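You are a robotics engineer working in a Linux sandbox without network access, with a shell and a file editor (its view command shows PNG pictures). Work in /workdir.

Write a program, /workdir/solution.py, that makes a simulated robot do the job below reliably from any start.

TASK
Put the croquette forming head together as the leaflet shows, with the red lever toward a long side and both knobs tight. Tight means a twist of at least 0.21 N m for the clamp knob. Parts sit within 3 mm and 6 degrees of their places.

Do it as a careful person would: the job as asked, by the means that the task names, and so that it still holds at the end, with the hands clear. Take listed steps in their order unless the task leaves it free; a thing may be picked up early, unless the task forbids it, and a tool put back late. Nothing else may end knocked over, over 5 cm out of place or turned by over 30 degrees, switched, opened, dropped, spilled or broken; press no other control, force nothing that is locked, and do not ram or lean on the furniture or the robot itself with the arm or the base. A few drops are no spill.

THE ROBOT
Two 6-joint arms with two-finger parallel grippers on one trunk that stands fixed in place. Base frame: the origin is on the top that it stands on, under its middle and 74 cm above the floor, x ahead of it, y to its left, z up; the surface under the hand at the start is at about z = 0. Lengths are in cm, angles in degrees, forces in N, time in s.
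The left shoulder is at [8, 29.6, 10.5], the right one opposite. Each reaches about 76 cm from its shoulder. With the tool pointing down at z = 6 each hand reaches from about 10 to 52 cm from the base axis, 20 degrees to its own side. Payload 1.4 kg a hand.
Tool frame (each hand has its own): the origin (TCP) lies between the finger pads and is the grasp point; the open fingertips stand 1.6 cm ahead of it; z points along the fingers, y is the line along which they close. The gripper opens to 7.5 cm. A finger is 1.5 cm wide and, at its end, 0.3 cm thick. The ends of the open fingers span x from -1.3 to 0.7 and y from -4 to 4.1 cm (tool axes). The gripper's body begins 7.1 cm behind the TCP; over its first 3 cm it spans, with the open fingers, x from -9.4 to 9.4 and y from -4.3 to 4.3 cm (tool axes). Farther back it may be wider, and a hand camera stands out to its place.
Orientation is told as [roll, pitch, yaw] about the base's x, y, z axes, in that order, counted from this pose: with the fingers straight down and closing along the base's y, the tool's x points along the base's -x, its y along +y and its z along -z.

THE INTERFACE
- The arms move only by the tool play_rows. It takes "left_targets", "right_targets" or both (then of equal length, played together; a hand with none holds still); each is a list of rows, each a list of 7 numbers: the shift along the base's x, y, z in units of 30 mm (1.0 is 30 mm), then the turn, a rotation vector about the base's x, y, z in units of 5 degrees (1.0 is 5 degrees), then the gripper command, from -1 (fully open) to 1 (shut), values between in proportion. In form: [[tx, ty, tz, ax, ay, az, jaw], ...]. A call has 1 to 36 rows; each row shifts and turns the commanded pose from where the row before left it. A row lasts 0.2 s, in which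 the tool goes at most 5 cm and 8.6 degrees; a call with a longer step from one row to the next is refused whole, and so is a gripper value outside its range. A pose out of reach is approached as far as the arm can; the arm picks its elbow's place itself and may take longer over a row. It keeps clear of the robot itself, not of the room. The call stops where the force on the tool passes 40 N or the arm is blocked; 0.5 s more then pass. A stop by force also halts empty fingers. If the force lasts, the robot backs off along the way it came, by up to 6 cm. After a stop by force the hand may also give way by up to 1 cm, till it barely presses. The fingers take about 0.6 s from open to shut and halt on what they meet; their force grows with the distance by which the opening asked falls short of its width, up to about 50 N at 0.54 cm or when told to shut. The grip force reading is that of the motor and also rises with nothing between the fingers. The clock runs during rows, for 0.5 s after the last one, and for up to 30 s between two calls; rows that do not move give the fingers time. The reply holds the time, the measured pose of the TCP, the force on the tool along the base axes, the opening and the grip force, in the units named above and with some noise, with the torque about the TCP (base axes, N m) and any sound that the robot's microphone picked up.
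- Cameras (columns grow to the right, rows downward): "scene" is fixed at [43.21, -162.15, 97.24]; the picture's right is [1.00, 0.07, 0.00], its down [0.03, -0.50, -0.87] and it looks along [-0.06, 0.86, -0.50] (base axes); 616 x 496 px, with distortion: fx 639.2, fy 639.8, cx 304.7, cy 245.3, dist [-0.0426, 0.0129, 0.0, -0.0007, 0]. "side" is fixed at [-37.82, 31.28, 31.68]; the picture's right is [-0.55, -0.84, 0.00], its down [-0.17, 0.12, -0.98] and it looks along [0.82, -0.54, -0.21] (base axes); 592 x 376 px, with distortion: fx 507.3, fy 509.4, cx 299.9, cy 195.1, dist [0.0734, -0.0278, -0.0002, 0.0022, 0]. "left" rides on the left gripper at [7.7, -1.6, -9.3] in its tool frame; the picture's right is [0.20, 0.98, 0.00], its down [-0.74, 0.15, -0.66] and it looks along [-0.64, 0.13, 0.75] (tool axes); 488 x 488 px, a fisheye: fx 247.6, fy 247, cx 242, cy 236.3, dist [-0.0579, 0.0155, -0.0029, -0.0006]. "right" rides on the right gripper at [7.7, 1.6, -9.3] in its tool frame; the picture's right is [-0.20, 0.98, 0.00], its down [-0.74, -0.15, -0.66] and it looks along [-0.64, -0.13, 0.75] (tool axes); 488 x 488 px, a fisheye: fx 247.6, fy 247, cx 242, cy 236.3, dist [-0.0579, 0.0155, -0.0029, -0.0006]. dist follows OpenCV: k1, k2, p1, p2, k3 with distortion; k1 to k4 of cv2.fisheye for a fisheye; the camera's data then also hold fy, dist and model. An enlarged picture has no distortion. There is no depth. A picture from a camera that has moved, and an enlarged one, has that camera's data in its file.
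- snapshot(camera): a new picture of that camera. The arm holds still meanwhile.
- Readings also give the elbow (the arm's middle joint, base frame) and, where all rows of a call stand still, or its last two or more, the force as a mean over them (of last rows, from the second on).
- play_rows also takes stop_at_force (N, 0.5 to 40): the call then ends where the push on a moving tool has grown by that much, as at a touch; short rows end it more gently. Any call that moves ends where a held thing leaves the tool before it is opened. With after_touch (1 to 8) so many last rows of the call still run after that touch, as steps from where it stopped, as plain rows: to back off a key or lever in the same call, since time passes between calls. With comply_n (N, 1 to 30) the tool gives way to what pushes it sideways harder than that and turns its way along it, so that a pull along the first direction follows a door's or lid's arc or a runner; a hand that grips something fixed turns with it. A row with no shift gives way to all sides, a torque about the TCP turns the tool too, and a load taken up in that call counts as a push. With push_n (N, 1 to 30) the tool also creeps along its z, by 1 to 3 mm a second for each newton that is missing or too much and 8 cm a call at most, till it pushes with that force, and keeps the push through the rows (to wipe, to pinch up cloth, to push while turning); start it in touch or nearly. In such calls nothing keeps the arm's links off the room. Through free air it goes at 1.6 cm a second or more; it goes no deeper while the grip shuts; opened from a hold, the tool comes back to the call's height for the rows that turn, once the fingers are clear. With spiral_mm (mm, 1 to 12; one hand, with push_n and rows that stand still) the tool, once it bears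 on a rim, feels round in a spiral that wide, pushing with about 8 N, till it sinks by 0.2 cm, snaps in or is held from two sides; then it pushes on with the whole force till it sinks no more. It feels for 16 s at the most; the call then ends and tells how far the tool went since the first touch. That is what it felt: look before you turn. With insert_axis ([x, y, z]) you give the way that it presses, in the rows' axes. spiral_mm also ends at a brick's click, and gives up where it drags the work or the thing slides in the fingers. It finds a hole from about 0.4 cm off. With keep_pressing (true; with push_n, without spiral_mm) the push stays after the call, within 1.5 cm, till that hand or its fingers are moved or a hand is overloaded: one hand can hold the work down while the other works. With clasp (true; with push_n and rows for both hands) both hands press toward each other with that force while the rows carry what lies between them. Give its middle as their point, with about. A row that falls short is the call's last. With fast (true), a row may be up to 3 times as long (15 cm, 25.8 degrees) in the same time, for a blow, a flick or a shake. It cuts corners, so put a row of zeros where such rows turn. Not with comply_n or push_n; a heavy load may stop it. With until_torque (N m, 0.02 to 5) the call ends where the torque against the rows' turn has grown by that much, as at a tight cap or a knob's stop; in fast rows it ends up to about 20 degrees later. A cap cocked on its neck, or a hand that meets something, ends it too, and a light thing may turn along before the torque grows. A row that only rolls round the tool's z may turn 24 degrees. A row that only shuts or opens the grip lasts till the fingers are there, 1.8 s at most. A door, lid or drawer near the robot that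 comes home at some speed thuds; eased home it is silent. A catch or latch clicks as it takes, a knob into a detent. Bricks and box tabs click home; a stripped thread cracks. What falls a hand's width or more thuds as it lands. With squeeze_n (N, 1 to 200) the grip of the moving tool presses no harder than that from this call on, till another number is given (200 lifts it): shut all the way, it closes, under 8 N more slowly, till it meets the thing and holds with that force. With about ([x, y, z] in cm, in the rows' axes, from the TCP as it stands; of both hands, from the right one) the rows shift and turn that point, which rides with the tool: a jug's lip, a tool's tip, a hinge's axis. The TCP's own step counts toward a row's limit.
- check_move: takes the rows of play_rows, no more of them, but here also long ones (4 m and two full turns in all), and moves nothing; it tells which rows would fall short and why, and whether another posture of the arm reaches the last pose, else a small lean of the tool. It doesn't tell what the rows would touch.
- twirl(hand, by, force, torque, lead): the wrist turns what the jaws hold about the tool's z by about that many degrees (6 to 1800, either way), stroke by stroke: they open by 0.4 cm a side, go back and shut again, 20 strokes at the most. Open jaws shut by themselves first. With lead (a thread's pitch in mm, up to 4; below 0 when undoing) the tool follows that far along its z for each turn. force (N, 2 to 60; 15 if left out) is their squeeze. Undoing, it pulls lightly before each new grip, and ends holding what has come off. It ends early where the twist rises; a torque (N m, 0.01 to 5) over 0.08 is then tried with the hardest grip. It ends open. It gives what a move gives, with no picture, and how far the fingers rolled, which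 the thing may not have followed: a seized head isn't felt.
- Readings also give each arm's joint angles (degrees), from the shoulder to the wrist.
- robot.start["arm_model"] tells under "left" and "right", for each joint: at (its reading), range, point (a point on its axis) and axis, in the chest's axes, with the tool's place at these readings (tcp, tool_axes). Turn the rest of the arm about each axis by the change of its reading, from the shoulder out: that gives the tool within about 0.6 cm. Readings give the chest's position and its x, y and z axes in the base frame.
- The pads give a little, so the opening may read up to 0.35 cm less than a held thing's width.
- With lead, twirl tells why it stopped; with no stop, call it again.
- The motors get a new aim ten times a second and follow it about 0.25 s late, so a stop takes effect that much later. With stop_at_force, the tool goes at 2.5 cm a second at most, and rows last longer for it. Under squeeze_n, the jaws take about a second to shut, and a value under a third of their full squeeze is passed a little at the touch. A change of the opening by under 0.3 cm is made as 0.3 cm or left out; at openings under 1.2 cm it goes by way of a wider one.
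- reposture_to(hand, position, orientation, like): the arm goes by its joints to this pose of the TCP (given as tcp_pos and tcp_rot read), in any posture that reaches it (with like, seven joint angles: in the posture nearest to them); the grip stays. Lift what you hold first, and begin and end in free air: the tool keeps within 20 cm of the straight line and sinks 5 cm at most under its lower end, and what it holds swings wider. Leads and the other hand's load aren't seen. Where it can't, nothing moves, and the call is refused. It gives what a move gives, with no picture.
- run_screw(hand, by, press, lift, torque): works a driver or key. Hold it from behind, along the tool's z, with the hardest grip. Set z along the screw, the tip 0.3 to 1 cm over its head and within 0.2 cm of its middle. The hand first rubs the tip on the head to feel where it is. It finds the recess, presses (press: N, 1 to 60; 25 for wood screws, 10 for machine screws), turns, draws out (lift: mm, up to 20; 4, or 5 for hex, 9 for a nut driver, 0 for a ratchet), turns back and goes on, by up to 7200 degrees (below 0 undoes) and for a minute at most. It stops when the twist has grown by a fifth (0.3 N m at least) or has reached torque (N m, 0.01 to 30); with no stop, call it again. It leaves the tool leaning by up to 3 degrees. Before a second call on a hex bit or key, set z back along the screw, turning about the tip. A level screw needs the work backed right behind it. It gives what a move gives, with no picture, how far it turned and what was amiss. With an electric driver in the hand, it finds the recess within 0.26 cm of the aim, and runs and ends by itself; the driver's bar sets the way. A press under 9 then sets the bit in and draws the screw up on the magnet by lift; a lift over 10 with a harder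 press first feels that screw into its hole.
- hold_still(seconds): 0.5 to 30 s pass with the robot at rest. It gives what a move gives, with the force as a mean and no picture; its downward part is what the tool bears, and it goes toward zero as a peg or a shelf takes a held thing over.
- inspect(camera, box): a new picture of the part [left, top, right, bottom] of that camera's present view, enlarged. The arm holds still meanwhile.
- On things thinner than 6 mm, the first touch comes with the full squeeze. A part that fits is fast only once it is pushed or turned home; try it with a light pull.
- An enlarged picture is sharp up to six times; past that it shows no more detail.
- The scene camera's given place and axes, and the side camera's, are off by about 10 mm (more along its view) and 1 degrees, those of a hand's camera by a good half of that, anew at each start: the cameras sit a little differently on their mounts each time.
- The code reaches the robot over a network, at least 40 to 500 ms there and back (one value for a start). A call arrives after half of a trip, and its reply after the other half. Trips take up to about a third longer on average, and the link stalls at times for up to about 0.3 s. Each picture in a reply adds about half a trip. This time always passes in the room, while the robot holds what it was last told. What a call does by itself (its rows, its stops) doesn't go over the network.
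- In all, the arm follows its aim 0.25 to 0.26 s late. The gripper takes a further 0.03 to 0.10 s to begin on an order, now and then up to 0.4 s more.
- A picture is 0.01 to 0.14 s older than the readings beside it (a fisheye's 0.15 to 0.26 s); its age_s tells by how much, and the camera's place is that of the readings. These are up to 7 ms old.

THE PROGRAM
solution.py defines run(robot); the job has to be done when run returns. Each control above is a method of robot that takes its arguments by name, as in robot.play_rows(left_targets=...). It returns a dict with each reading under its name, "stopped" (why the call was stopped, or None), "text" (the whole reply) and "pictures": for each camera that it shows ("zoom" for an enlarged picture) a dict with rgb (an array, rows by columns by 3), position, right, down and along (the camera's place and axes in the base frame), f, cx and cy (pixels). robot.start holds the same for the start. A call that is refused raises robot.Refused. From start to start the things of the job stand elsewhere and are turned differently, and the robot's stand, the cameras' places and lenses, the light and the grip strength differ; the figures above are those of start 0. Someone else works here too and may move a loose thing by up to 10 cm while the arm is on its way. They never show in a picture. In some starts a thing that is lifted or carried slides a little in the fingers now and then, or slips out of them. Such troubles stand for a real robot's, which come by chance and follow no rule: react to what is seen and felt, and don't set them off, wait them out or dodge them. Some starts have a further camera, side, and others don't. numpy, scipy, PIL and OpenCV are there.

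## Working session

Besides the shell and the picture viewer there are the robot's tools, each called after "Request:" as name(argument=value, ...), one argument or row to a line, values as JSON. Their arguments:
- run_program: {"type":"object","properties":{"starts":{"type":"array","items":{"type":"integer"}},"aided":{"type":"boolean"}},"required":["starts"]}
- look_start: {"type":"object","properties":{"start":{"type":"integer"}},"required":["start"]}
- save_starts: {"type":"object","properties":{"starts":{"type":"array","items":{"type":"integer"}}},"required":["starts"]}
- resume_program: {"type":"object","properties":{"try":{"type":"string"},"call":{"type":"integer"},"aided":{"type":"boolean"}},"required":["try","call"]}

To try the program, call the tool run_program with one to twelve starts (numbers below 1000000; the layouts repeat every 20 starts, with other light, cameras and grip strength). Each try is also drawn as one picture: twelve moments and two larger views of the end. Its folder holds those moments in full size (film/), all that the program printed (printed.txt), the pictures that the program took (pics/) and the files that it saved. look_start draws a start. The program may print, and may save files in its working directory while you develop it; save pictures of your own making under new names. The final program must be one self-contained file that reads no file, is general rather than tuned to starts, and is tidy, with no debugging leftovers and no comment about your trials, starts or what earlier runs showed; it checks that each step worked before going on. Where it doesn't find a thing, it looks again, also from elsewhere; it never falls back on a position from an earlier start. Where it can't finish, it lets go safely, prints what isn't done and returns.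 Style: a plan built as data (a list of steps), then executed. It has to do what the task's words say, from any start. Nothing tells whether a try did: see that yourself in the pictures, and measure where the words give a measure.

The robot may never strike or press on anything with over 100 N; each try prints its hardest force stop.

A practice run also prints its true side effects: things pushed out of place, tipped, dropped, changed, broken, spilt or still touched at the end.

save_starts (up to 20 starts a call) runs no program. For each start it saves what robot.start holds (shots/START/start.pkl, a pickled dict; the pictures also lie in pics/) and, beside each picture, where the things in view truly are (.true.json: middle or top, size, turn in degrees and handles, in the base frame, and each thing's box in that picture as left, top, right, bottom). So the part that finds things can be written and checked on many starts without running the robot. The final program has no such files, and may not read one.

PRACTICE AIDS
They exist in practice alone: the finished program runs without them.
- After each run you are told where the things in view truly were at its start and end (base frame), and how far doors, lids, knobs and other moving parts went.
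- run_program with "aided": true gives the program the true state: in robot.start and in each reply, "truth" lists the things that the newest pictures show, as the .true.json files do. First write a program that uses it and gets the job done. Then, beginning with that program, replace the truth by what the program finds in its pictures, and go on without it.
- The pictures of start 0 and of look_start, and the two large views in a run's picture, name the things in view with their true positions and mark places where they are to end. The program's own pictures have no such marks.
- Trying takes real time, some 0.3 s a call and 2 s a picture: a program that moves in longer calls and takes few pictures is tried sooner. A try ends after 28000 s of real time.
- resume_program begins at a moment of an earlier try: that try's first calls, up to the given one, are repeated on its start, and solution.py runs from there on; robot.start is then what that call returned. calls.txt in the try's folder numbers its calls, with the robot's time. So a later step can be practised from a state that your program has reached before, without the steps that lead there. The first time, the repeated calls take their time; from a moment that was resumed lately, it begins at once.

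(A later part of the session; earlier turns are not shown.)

Request:
run_program(
  starts=[8],
  aided=true,
)

```text
start 8: the program ran to its end; ended at 2 s after 18 calls; force stops 0; side effects: none; picture: runs/003_start8/film.png
truly, at the start (base frame, cm): forming head plate middle [50.6, -18.7, 3.6], turned -42.0 degrees; iris jaw middle [17.2, -24.8, 1.5], turned 140.0 degrees; iris jaw middle [34.8, -9.6, 1.5], turned 39.0 degrees; iris jaw middle [25.0, -15.6, 1.5], turned -21.0 degrees; iris jaw middle [29.5, 13.4, 1.5], turned 167.0 degrees; iris jaw middle [44.5, -0.1, 1.5], turned 165.0 degrees; iris jaw middle [35.8, 4.0, 1.5], turned 114.0 degrees; drive ring middle [62.6, -31.8, 1.7], turned 141.0 degrees; bridge plate middle [39.9, -29.1, 0.5], turned -40.0 degrees; dough nozzle middle [51.1, -41.0, 1.7], turned 78.0 degrees; filling tube middle [20.7, -6.3, 2.2], turned 62.0 degrees; spacer sleeve middle [38.3, -47.2, 1.6], turned -98.0 degrees; spacer sleeve middle [51.2, -48.6, 1.6], turned -25.0 degrees; clamp knob middle [38.4, -39.1, 0.9], turned -1.0 degrees; clamp knob middle [74.1, -19.7, 0.9], turned 152.0 degrees; forming head leaflet middle [58.6, 10.2, 13.3], turned -44.0 degrees
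truly, at the end (base frame, cm): forming head plate middle [50.6, -18.7, 3.6], turned -42.0 degrees; iris jaw middle [17.2, -24.8, 1.5], turned 140.0 degrees; iris jaw middle [34.8, -9.6, 1.5], turned 39.0 degrees; iris jaw middle [25.0, -15.6, 1.5], turned -21.0 degrees; iris jaw middle [29.5, 13.4, 1.5], turned 167.0 degrees; iris jaw middle [44.5, -0.1, 1.5], turned 165.0 degrees; iris jaw middle [35.8, 4.0, 1.5], turned 114.0 degrees; drive ring middle [62.6, -31.8, 1.7], turned 141.0 degrees; bridge plate middle [39.9, -29.1, 0.5], turned -40.0 degrees; dough nozzle middle [51.1, -41.0, 1.7], turned 78.0 degrees; filling tube middle [20.7, -6.3, 2.2], turned 62.0 degrees; spacer sleeve middle [38.3, -47.2, 1.6], turned -98.0 degrees; spacer sleeve middle [51.2, -48.6, 1.6], turned -25.0 degrees; clamp knob middle [38.4, -39.1, 0.9], turned -1.0 degrees; clamp knob middle [74.1, -19.7, 0.9], turned 152.0 degrees; forming head leaflet middle [58.6, 10.2, 13.3], turned -44.0 degrees
```

```bash
cd /workdir; mkdir -p tools; cat > tools/mont.py <<'E'
import sys
from PIL import Image, ImageDraw
def mont(files,out,cols=3,size=None):
    ims=[Image.open(f).convert('RGB') if isinstance(f,str) else f for f in files]
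    if size: ims=[i.resize((size,int(i.height*size/i.width)),Image.LANCZOS) for i in ims]
    w=max(i.width for i in ims);h=max(i.height for i in ims)
    W=Image.new('RGB',(w*min(cols,len(ims)),h*((len(ims)+cols-1)//cols)))
    for k,i in enumerate(ims):
        W.paste(i,((k%cols)*w,(k//cols)*h))
        if isinstance(files[k],str): ImageDraw.Draw(W).text(((k%cols)*w+3,(k//cols)*h+3),files[k].split('/')[-1],fill=(255,255,0))
    W.save(out)
if __name__=='__main__':
    a=sys.argv[1:]
    mont(a[3:],a[0],int(a[1]),int(a[2]) or None)
E
cd runs/003_start8/pics; python3 ../../../tools/mont.py /workdir/pics/a.png 3 0 00[1-9]_zoom.png; python3 ../../../tools/mont.py /workdir/pics/b.png 3 0 01[0-9]_zoom.png
```

```text
(no output)
```

View /workdir/pics/a.png

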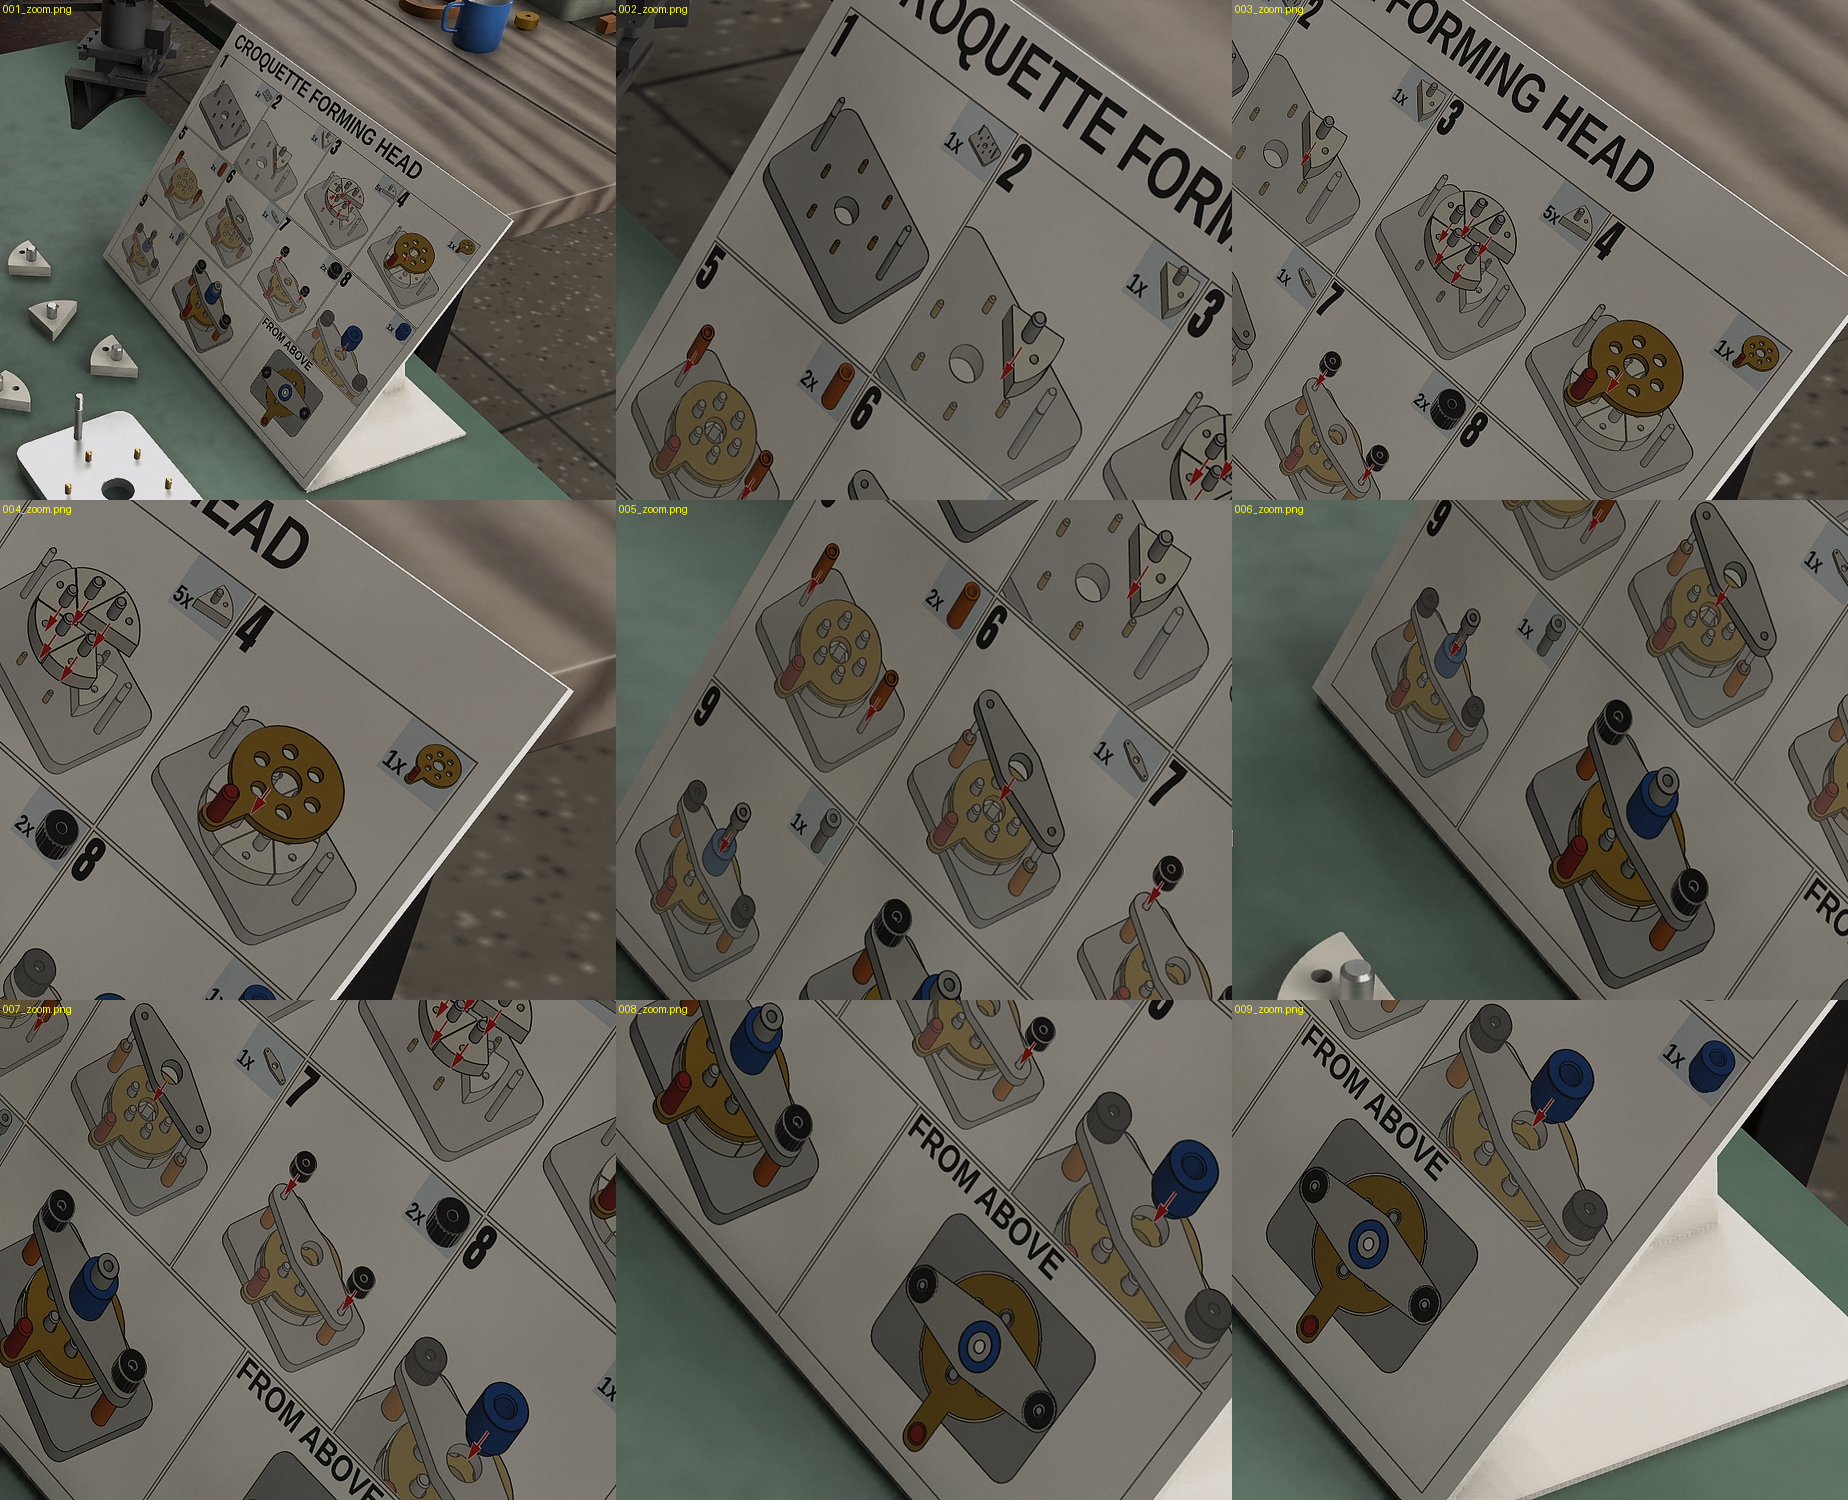

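View /workdir/pics/b.png

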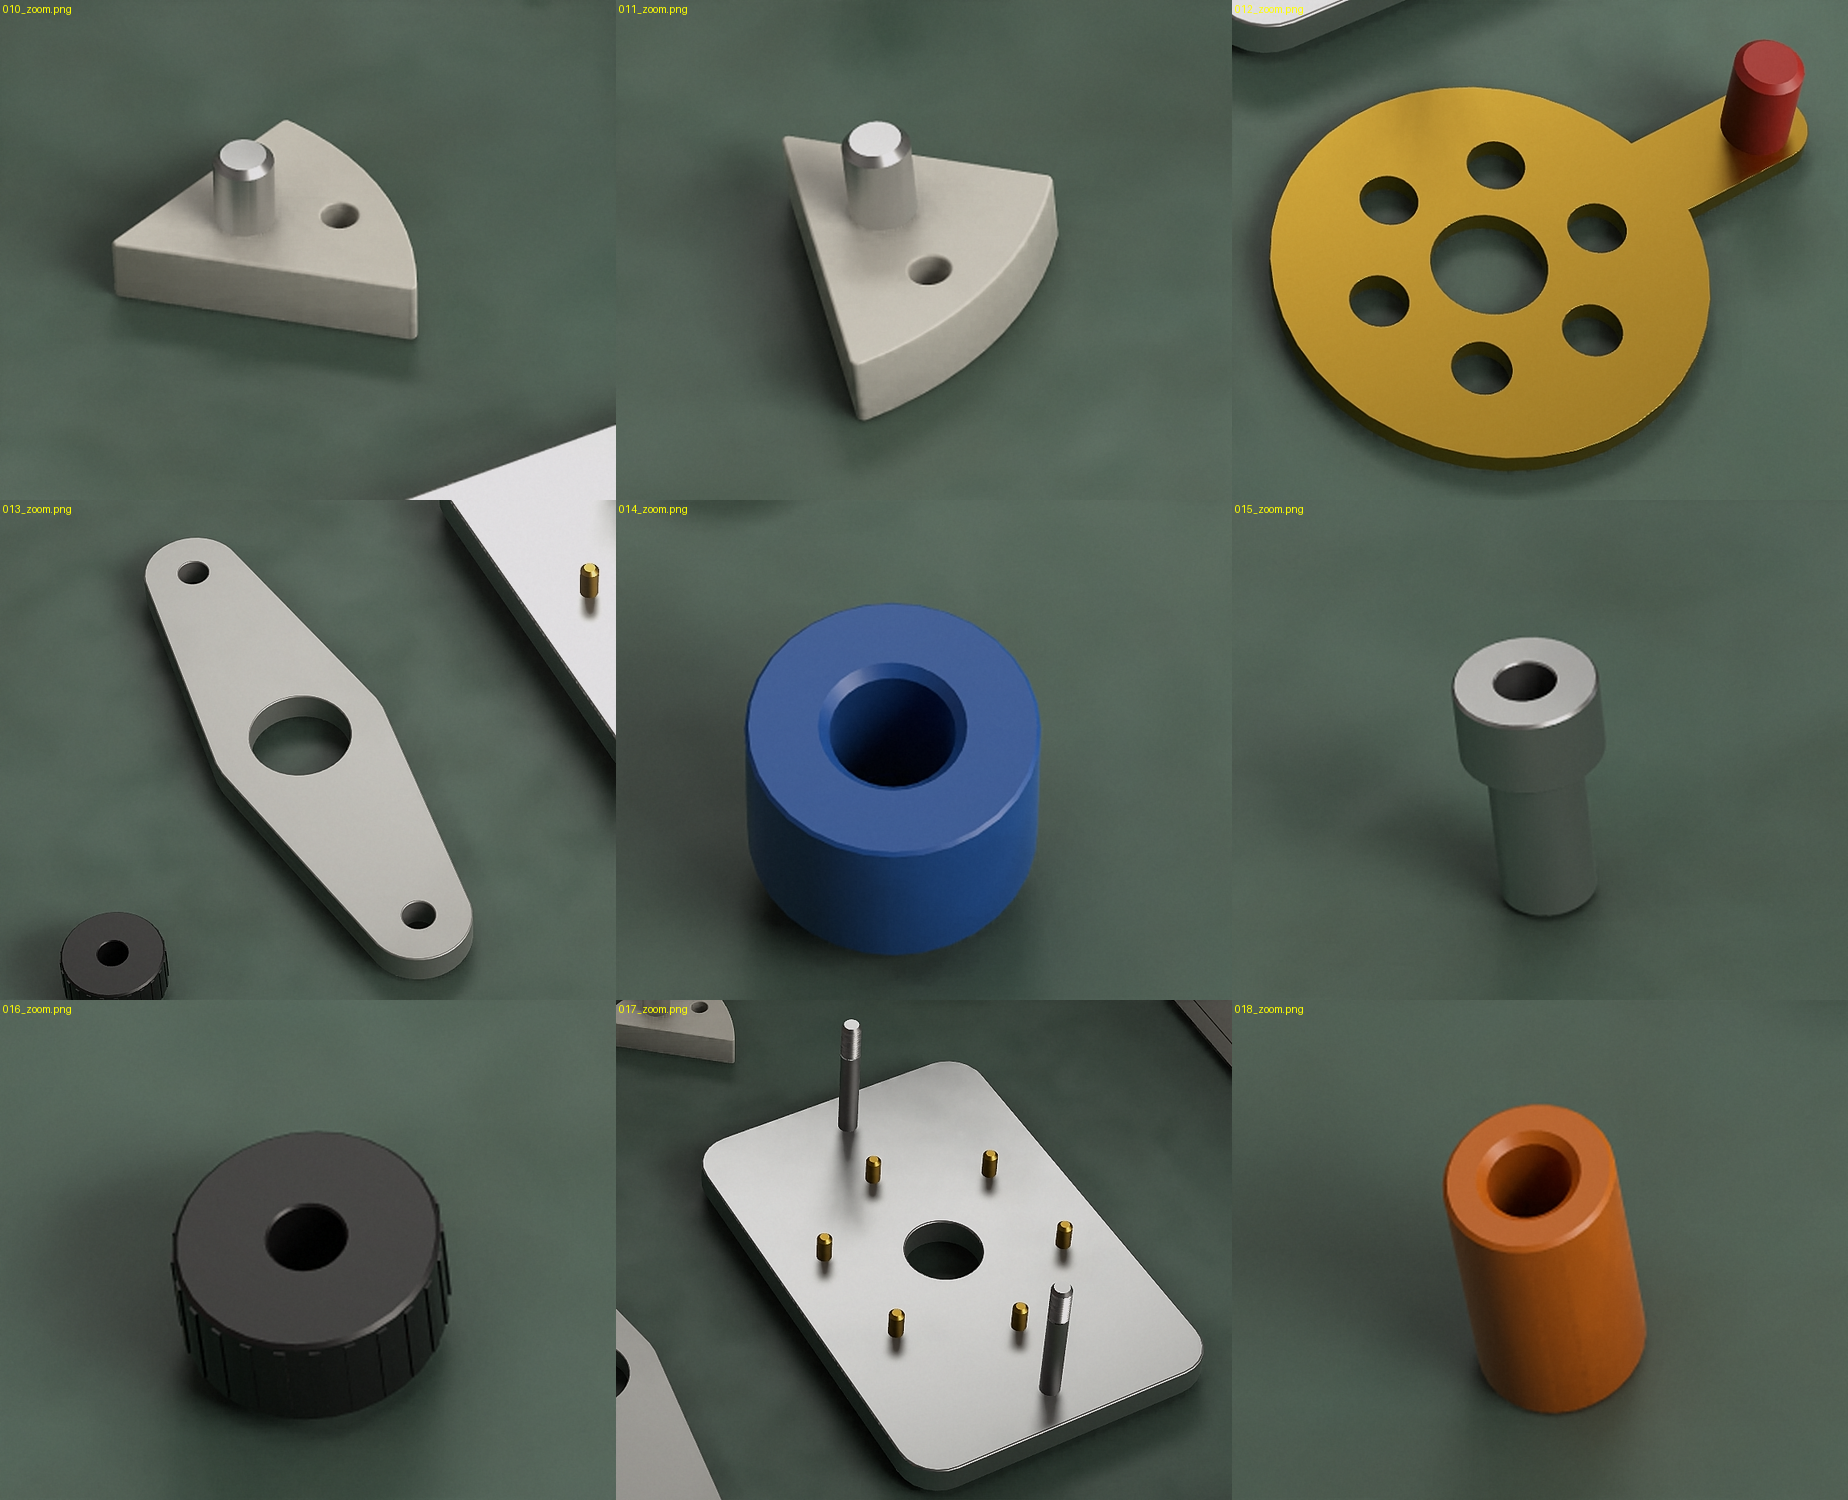

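```bash
cd /workdir; python3 - <<'E'
import pickle,json,glob,numpy as np
np.set_printoptions(precision=2,suppress=True,linewidth=200)
sizes=set()
for s in range(20):
    st=pickle.load(open(f'shots/{s}/start.pkl','rb'))
    m=st['arm_model']['right']
    p=st['pictures']
    print(s,st['chest position'],m['point'][0],st['arm_model']['left']['point'][0],st['right_tcp_pos'],st['right_tcp_rot'],st['left_tcp_pos'],list(p),p['scene']['position'],p['scene']['f'],p['right']['f'],p['right']['cx'],p['right']['cy'],p['right']['rgb'].shape)
    for f in glob.glob(f'/workdir/shots/{s}/pics/*.true.json'):
        for t in json.load(open(f))['things']:
            sizes.add((t['name'],tuple(t['size']),t['foot_top_z'][0]))
print(sorted(sizes))
E
```

```text
0 [0.0, 0.0, 10.51] [6.0, -30.0, -4.09] [6.0, 30.0, -4.09] [39.81, -29.69, 11.8] [0.2, 2.0, -0.1] [29.93, 24.28, 12.26] ['scene', 'right', 'left', 'side'] [  43.21 -162.15   97.24] 639.2 247.6 242.0 236.3 (488, 488, 3)
1 [-0.01, -0.01, 10.49] [6.0, -30.0, -4.09] [6.0, 30.0, -4.09] [39.69, -29.64, 11.93] [0.3, 2.1, 0.0] [29.81, 24.33, 12.94] ['scene', 'right', 'left', 'side'] [-22.14  17.82  70.71] 537.3 247.6 242.0 236.3 (488, 488, 3)
2 [0.02, -0.01, 10.5] [6.0, -30.0, -4.09] [6.0, 30.0, -4.09] [39.76, -29.66, 11.72] [0.2, 2.0, 0.0] [30.54, 29.72, 12.46] ['scene', 'right', 'left', 'side'] [90.79 -2.62 83.78] 482.0 247.6 242.0 236.3 (488, 488, 3)
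3 [-0.01, -0.01, 10.48] [6.0, -30.0, -4.09] [6.0, 30.0, -4.09] [39.83, -29.67, 11.74] [0.3, 2.0, 0.1] [29.88, 24.24, 12.11] ['scene', 'right', 'left', 'side'] [-18.75  15.63  81.63] 530.3 247.6 242.0 236.3 (488, 488, 3)
4 [-0.01, -0.01, 10.51] [6.0, -30.0, -4.09] [6.0, 30.0, -4.09] [39.83, -29.69, 11.61] [0.2, 2.0, 0.1] [30.6, 29.69, 12.45] ['scene', 'right', 'left', 'side'] [109.87  14.25  64.22] 639.2 247.6 242.0 236.3 (488, 488, 3)
5 [-0.0, 0.01, 10.5] [6.0, -30.0, -4.09] [6.0, 30.0, -4.09] [39.77, -29.7, 11.83] [0.2, 2.0, -0.1] [30.5, 29.7, 12.64] ['scene', 'right', 'left', 'side'] [78.46 16.24 81.9 ] 551.8 247.6 242.0 236.3 (488, 488, 3)
6 [0.01, 0.0, 10.51] [6.0, -30.0, -4.09] [6.0, 30.0, -4.09] [39.68, -29.63, 11.86] [0.2, 2.1, -0.1] [23.75, 46.08, 11.36] ['scene', 'right', 'left', 'side'] [-77.95  19.    99.35] 606.1 247.6 242.0 236.3 (488, 488, 3)
7 [0.01, -0.01, 10.52] [6.0, -30.0, -4.09] [6.0, 30.0, -4.09] [39.85, -29.66, 11.58] [0.2, 1.9, -0.2] [30.54, 29.7, 12.57] ['scene', 'right', 'left', 'side'] [-27.6   24.99  67.77] 639.2 247.6 242.0 236.3 (488, 488, 3)
8 [0.01, 0.01, 10.51] [6.0, -30.0, -4.09] [6.0, 30.0, -4.09] [19.42, -62.62, 11.69] [-0.8, 0.0, -0.3] [30.47, 29.68, 13.65] ['scene', 'right', 'left', 'side'] [ 67.98 -86.37  77.63] 573.4 247.6 242.0 236.3 (488, 488, 3)
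9 [0.01, -0.02, 10.52] [6.0, -30.0, -4.09] [6.0, 30.0, -4.09] [39.61, -29.66, 11.94] [0.3, 2.4, 0.0] [30.3, 29.63, 14.66] ['scene', 'right', 'left', 'side'] [62.82 29.4  86.57] 550.0 247.6 242.0 236.3 (488, 488, 3)
10 [0.01, 0.01, 10.5] [6.0, -30.0, -4.09] [6.0, 30.0, -4.09] [39.91, -29.66, 11.61] [0.3, 1.8, 0.0] [30.53, 29.78, 13.1] ['scene', 'right', 'left', 'side'] [-28.1   22.65  72.11] 629.5 247.6 242.0 236.3 (488, 488, 3)
11 [-0.0, 0.0, 10.49] [6.0, -30.0, -4.09] [6.0, 30.0, -4.09] [39.81, -29.68, 11.81] [0.2, 1.9, -0.1] [29.41, 37.58, 11.36] ['scene', 'right', 'left', 'side'] [-8.23 33.01 93.14] 580.4 247.6 242.0 236.3 (488, 488, 3)
12 [-0.0, -0.02, 10.5] [6.0, -30.0, -4.09] [6.0, 30.0, -4.09] [39.73, -29.69, 11.84] [0.2, 2.2, -0.2] [29.18, 37.56, 13.92] ['scene', 'right', 'left', 'side'] [107.46 -31.79  73.29] 576.4 247.6 242.0 236.3 (488, 488, 3)
13 [0.01, 0.01, 10.5] [6.0, -30.0, -4.09] [6.0, 30.0, -4.09] [39.51, -29.66, 11.94] [0.4, 2.6, 0.6] [30.17, 29.69, 14.35] ['scene', 'right', 'left', 'side'] [-82.67  28.77 123.63] 639.2 247.6 242.0 236.3 (488, 488, 3)
14 [0.01, 0.01, 10.52] [6.0, -30.0, -4.09] [6.0, 30.0, -4.09] [39.69, -29.68, 12.33] [0.3, 2.1, -0.1] [29.86, 24.26, 12.4] ['scene', 'right', 'left', 'side'] [-24.4   24.23  74.76] 604.7 247.6 242.0 236.3 (488, 488, 3)
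15 [0.01, 0.01, 10.49] [6.0, -30.0, -4.09] [6.0, 30.0, -4.09] [39.73, -29.67, 11.78] [0.3, 2.1, 0.1] [29.84, 24.32, 12.6] ['scene', 'right', 'left', 'side'] [-39.86  55.85  85.17] 639.2 247.6 242.0 236.3 (488, 488, 3)
16 [0.01, 0.01, 10.5] [6.0, -30.0, -4.09] [6.0, 30.0, -4.09] [39.94, -29.65, 11.67] [0.2, 1.7, -0.1] [29.79, 24.31, 13.4] ['scene', 'right', 'left', 'side'] [-24.06  22.58  66.35] 533.0 247.6 242.0 236.3 (488, 488, 3)
17 [-0.01, -0.0, 10.5] [6.0, -30.0, -4.09] [6.0, 30.0, -4.09] [39.91, -29.71, 11.62] [0.4, 1.8, 1.1] [29.88, 24.34, 12.25] ['scene', 'right', 'left', 'side'] [-4.88 25.7  87.89] 578.5 247.6 242.0 236.3 (488, 488, 3)
18 [-0.0, -0.01, 10.49] [6.0, -30.0, -4.09] [6.0, 30.0, -4.09] [39.64, -29.75, 11.94] [0.3, 2.4, 1.0] [29.91, 24.31, 11.99] ['scene', 'right', 'left', 'side'] [-68.08  29.64  79.84] 639.2 247.6 242.0 236.3 (488, 488, 3)
19 [0.01, -0.01, 10.5] [6.0, -30.0, -4.09] [6.0, 30.0, -4.09] [39.71, -29.7, 11.91] [0.2, 2.2, -0.3] [29.89, 24.34, 12.55] ['scene', 'right', 'left', 'side'] [-19.94  26.13  73.07] 543.4 247.6 242.0 236.3 (488, 488, 3)
[('bridge plate', (18.8, 5.6, 1.0), 0.0), ('clamp knob', (3.0, 3.0, 1.8), 0.0), ('dough nozzle', (4.0, 4.0, 3.4), 0.0), ('drive ring', (11.2, 15.5, 3.4), 0.0), ('filling tube', (2.4, 2.4, 4.4), 0.0), ('forming head leaflet', (42.0, 19.3, 26.5), 0.0), ('forming head plate', (19.0, 13.0, 7.2), 0.0), ('iris jaw', (5.6, 5.5, 3.0), 0.0), ('spacer sleeve', (1.8, 1.7, 3.2), 0.0)]
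```

```bash
cd /workdir; python3 tools/mont.py pics/a.png 5 360 shots/{0,1,2,3,4,5,6,7,8,9,10,11,12,13,14,15,16,17,18,19}/pics/000_right.png
```

```text
(no output)
```

View /workdir/pics/a.png

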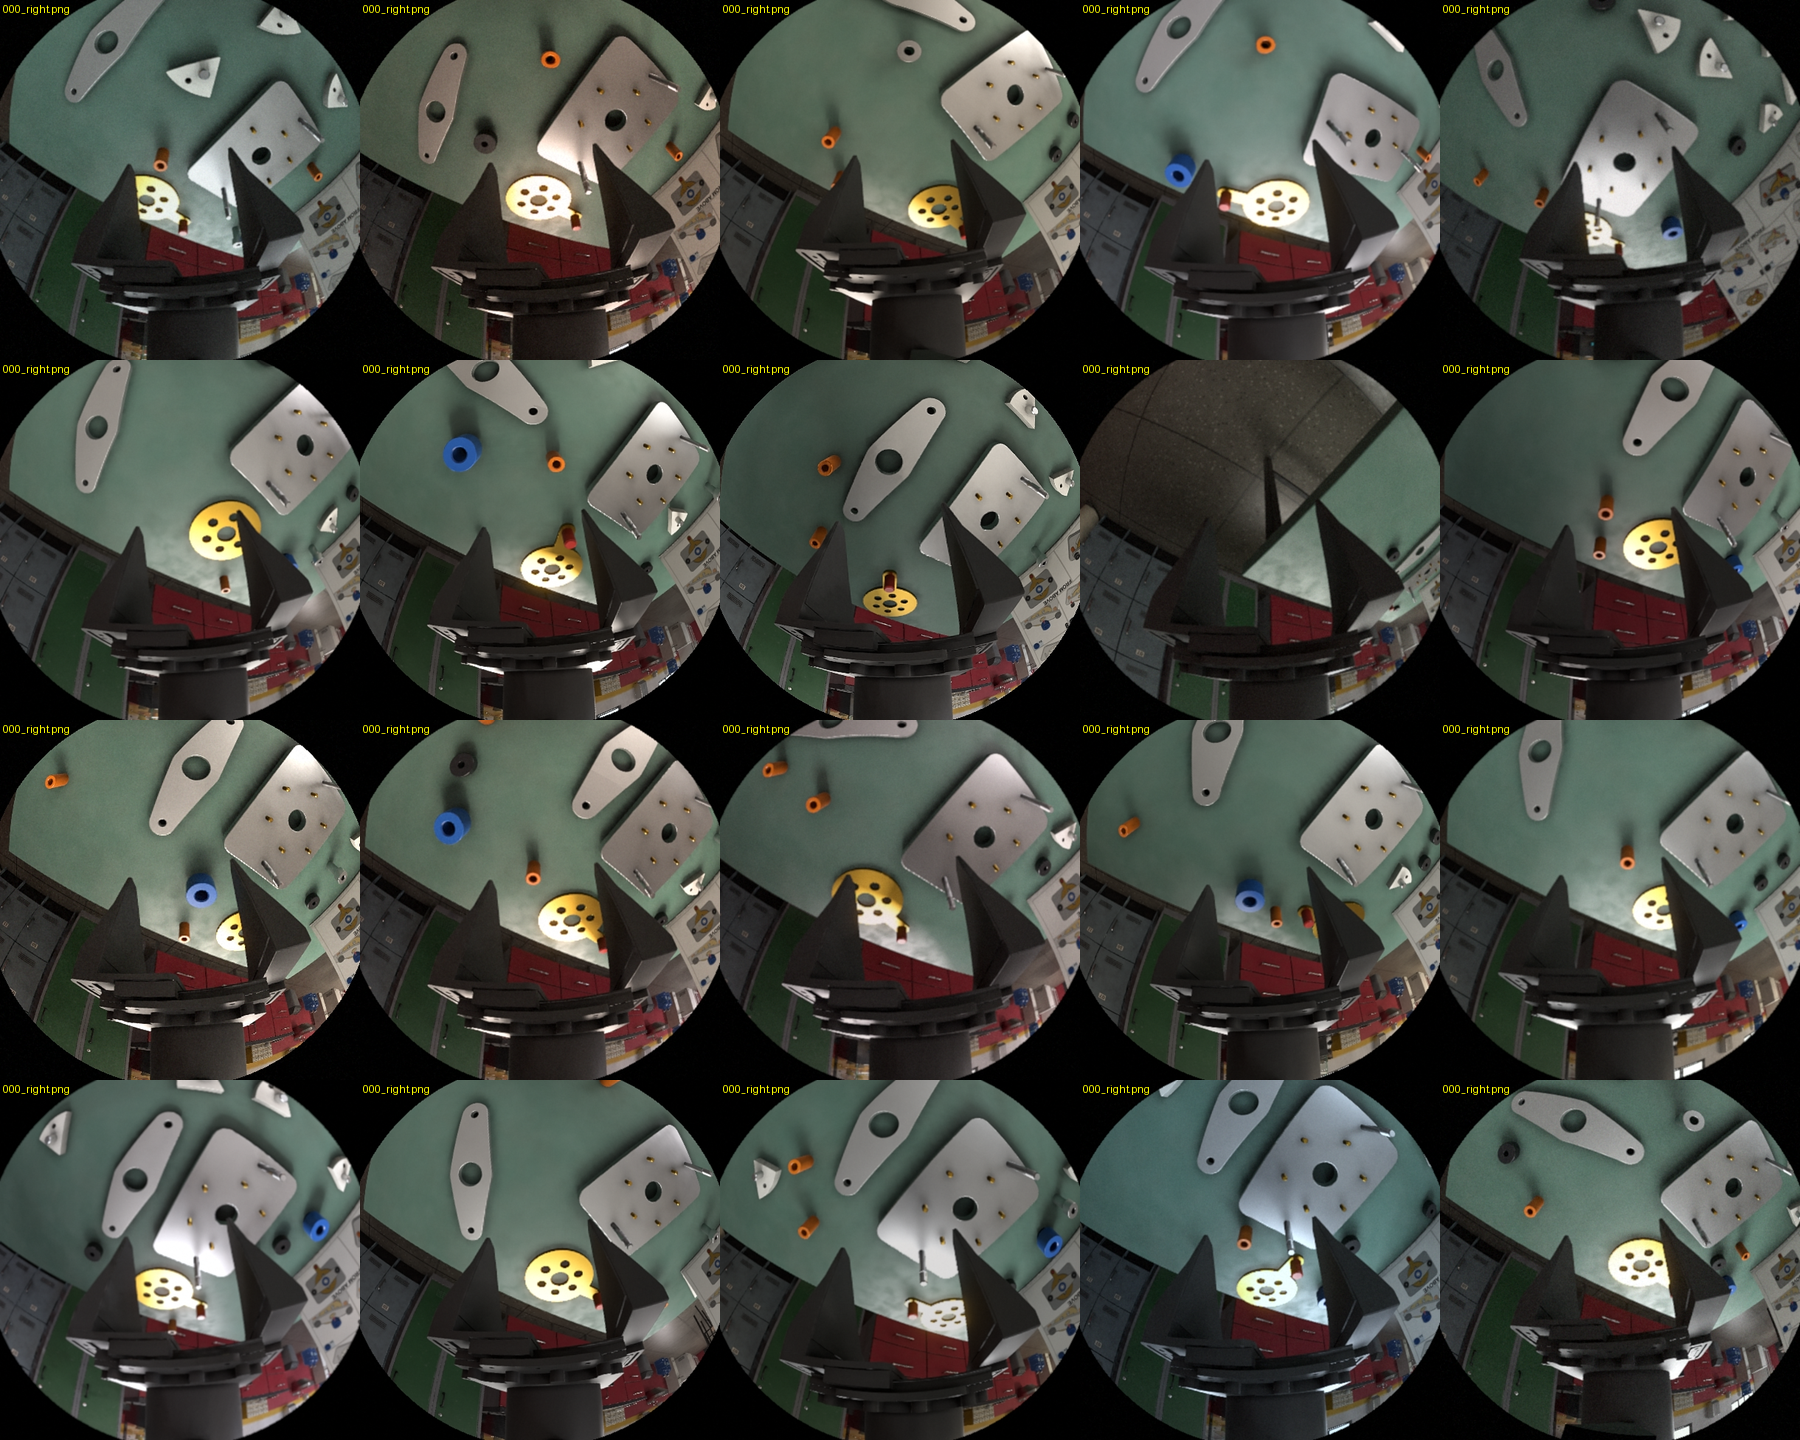

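```bash
cd /workdir; cat > solution.py <<'E'
import numpy as np, pickle, time, os, sys
from scipy.spatial.transform import Rotation as Rot
class Log:
    def __init__(s,robot): s.r=robot; s.start=robot.start; s.log=[('start',{},s.strip(robot.start))]; s.Refused=robot.Refused
    def strip(s,r):
        d=dict(r); d['pictures']={k:{a:b for a,b in p.items() if a!='rgb'} for k,p in r.get('pictures',{}).items()}; return d
    def __getattr__(s,n):
        def f(**k):
            r=getattr(s.r,n)(**k); s.log.append((n,k,s.strip(r))); return r
        return f
    def save(s): pickle.dump(s.log,open('log.pkl','wb'))
def run(robot):
    print(os.getcwd(), os.listdir('.'), os.path.exists('/workdir/tools'), os.cpu_count())
    R=Log(robot)
    def go(rows,**k):
        t=time.time()
        r=R.play_rows(right_targets=[[a/3 for a in w[:3]]+[a/5 for a in w[3:6]]+[w[6]] for w in rows],**k)
        print(np.round(np.sum(rows,0)[:6],2),r['t'],r['right_tcp_pos'],r['right_tcp_rot'],r['right_force'],r['right_joint angles'],r['stopped'],list(r['pictures']),round(time.time()-t,2))
        return r
    r=go([[0,0,0,0,0,0,-1]]); print(r['text'])
    go([[0,0,0,0,0,0,-1]]*3)
    go([[-1,1,1,0,0,0,-1]]*5)
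    go([[0,0,0,0,0,0,-1]]*3)
    for ax in range(3):
        for sg in (1,-1):
            for i in range(10):
                w=[0]*6+[-1]; w[ax]=0.2*sg
                go([w])
    r=R.check_move(right_targets=[[5,0,0,0,0,0,-1],[3,0,0,0,0,0,-1]]); print(r)
    r=R.snapshot(camera='right'); print(r['text'], r.keys())
    r=R.inspect(camera='right',box=[100,100,380,380]); print(r['text'], r.keys(), r['pictures']['zoom']['rgb'].shape)
    r=R.inspect(camera='right',box=[0,0,488,488]); print(r['text'], r.keys(), r['pictures']['zoom']['rgb'].shape)
    r=R.inspect(camera='right',box=[200,200,280,280]); print(r['text'], r.keys(), r['pictures']['zoom']['rgb'].shape)
    r=R.inspect(camera='right',box=[300,50,460,150]); print(r['text'], r.keys(), r['pictures']['zoom']['rgb'].shape)
    print(r.get('truth'))
    for n,k,r in R.log[-5:]: print(k,r['pictures'])
    R.save()
E
```

```text
(no output)
```

Request:
run_program(
  starts=[1],
  aided=true,
)

```text
start 1: the program ran to its end; ended at 67 s after 70 calls; force stops 0; side effects: none; picture: runs/004_start1/film.png
truly, at the start (base frame, cm): forming head plate middle [42.2, -20.5, 3.6], turned -44.0 degrees; iris jaw middle [7.5, -11.6, 1.5], turned 111.0 degrees; iris jaw middle [13.0, -1.9, 1.5], turned 78.0 degrees; iris jaw middle [27.2, 0.6, 1.5], turned 85.0 degrees; iris jaw middle [14.2, -23.8, 1.5], turned 109.0 degrees; iris jaw middle [39.3, -1.2, 1.5], turned -12.0 degrees; iris jaw middle [32.4, 7.3, 1.5], turned -135.0 degrees; drive ring middle [56.6, -32.1, 1.7], turned 131.0 degrees; bridge plate middle [35.1, -42.4, 0.5], turned -44.0 degrees; dough nozzle middle [66.1, -18.2, 1.7], turned -145.0 degrees; filling tube middle [21.9, -22.2, 2.2], turned -55.0 degrees; spacer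 sleeve middle [49.0, -9.3, 1.6], turned 158.0 degrees; spacer sleeve middle [33.4, -27.0, 1.6], turned 145.0 degrees; clamp knob middle [23.8, -7.9, 0.9], turned -16.0 degrees; clamp knob middle [41.5, -37.3, 0.9], turned -32.0 degrees; forming head leaflet middle [53.6, 9.8, 13.3], turned -45.0 degrees
truly, at the end (base frame, cm): forming head plate middle [42.2, -20.5, 3.6], turned -44.0 degrees; iris jaw middle [7.5, -11.6, 1.5], turned 111.0 degrees; iris jaw middle [13.0, -1.9, 1.5], turned 78.0 degrees; iris jaw middle [27.2, 0.6, 1.5], turned 85.0 degrees; iris jaw middle [14.2, -23.8, 1.5], turned 109.0 degrees; iris jaw middle [39.3, -1.2, 1.5], turned -12.0 degrees; iris jaw middle [32.4, 7.3, 1.5], turned -135.0 degrees; drive ring middle [56.6, -32.1, 1.7], turned 131.0 degrees; bridge plate middle [35.1, -42.4, 0.5], turned -44.0 degrees; dough nozzle middle [66.1, -18.2, 1.7], turned -145.0 degrees; filling tube middle [21.9, -22.2, 2.2], turned -55.0 degrees; spacer sleeve middle [49.0, -9.3, 1.6], turned 158.0 degrees; spacer sleeve middle [33.4, -27.0, 1.6], turned 145.0 degrees; clamp knob middle [23.8, -7.9, 0.9], turned -16.0 degrees; clamp knob middle [41.5, -37.3, 0.9], turned -32.0 degrees; forming head leaflet middle [53.6, 9.8, 13.3], turned -45.0 degrees
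 5.6, 1.0], 'yaw': -44.0, 'tilt': 0, 'foot_top_z': [0.0, 1.0]}, {'name': 'dough nozzle', 'centre': [66.1, -18.2, 1.7], 'size': [4.0, 4.0, 3.4], 'yaw': -145.0, 'tilt': 0, 'foot_top_z': [0.0, 3.4]}, {'name': 'filling tube', 'centre': [21.9, -22.2, 2.2], 'size': [2.4, 2.4, 4.4], 'yaw': -55.0, 'tilt': 0, 'foot_top_z': [0.0, 4.4]}, {'name': 'spacer sleeve', 'centre': [49.0, -9.3, 1.6], 'size': [1.8, 1.7, 3.2], 'yaw': 158.0, 'tilt': 0, 'foot_top_z': [0.0, 3.2]}, {'name': 'spacer sleeve', 'centre': [33.4, -27.0, 1.6], 'size': [1.8, 1.7, 3.2], 'yaw': 145.0, 'tilt': 0, 'foot_top_z': [0.0, 3.2]}, {'name': 'clamp knob', 'centre': [23.8, -7.9, 0.9], 'size': [3.0, 3.0, 1.8], 'yaw': -16.0, 'tilt': 0, 'foot_top_z': [0.0, 1.8]}, {'name': 'clamp knob', 'centre': [41.5, -37.3, 0.9], 'size': [3.0, 3.0, 1.8], 'yaw': -32.0, 'tilt': 0, 'foot_top_z': [0.0, 1.8]}, {'name': 'forming head leaflet', 'centre': [53.6, 9.8, 13.3], 'size': [42.0, 19.3, 26.5], 'yaw': -45.0, 'tilt': 0, 'foot_top_z': [0.0, 26.5]}]
{'camera': 'right'} {'right': {'position': array([ 27.09, -23.5 ,  24.39]), 'right': array([0.2056, 0.9787, 0.006 ]), 'down': array([ 0.7473, -0.161 ,  0.6448]), 'along': array([ 0.632 , -0.128 , -0.7643]), 'f': 247.6, 'cx': 242.0, 'cy': 236.3, 'fy': 247.0, 'dist': array([-0.0579,  0.0155, -0.0029, -0.0006]), 'model': 'fisheye', 'age_s': 0.198}}
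{'camera': 'right', 'box': [100, 100, 380, 380]} {'zoom': {'position': array([ 27.09, -23.5 ,  24.39]), 'right': array([0.2056, 0.9787, 0.006 ]), 'down': array([ 0.7473, -0.161 ,  0.6448]), 'along': array([ 0.632 , -0.128 , -0.7643]), 'f': 313.7, 'cx': 248.7, 'cy': 234.9, 'age_s': 0.197}}
{'camera': 'right', 'box': [0, 0, 488, 488]} {'zoom': {'position': array([ 27.09, -23.51,  24.39]), 'right': array([0.2056, 0.9787, 0.006 ]), 'down': array([ 0.7473, -0.161 ,  0.6448]), 'along': array([ 0.632 , -0.128 , -0.7643]), 'f': 113.8, 'cx': 243.8, 'cy': 243.8, 'age_s': 0.206}}
{'camera': 'right', 'box': [200, 200, 280, 280]} {'zoom': {'position': array([ 27.09, -23.51,  24.39]), 'right': array([0.2056, 0.9787, 0.006 ]), 'down': array([ 0.7473, -0.161 ,  0.6448]), 'along': array([ 0.632 , -0.128 , -0.7643]), 'f': 1474.0, 'cx': 256.0, 'cy': 220.6, 'age_s': 0.182}}
{'camera': 'right', 'box': [300, 50, 460, 150]} {'zoom': {'position': array([ 27.09, -23.51,  24.39]), 'right': array([0.2056, 0.9787, 0.006 ]), 'down': array([ 0.7473, -0.161 ,  0.6448]), 'along': array([ 0.632 , -0.128 , -0.7643]), 'f': 257.8, 'cx': -65.1, 'cy': 552.8, 'age_s': 0.205}}
```

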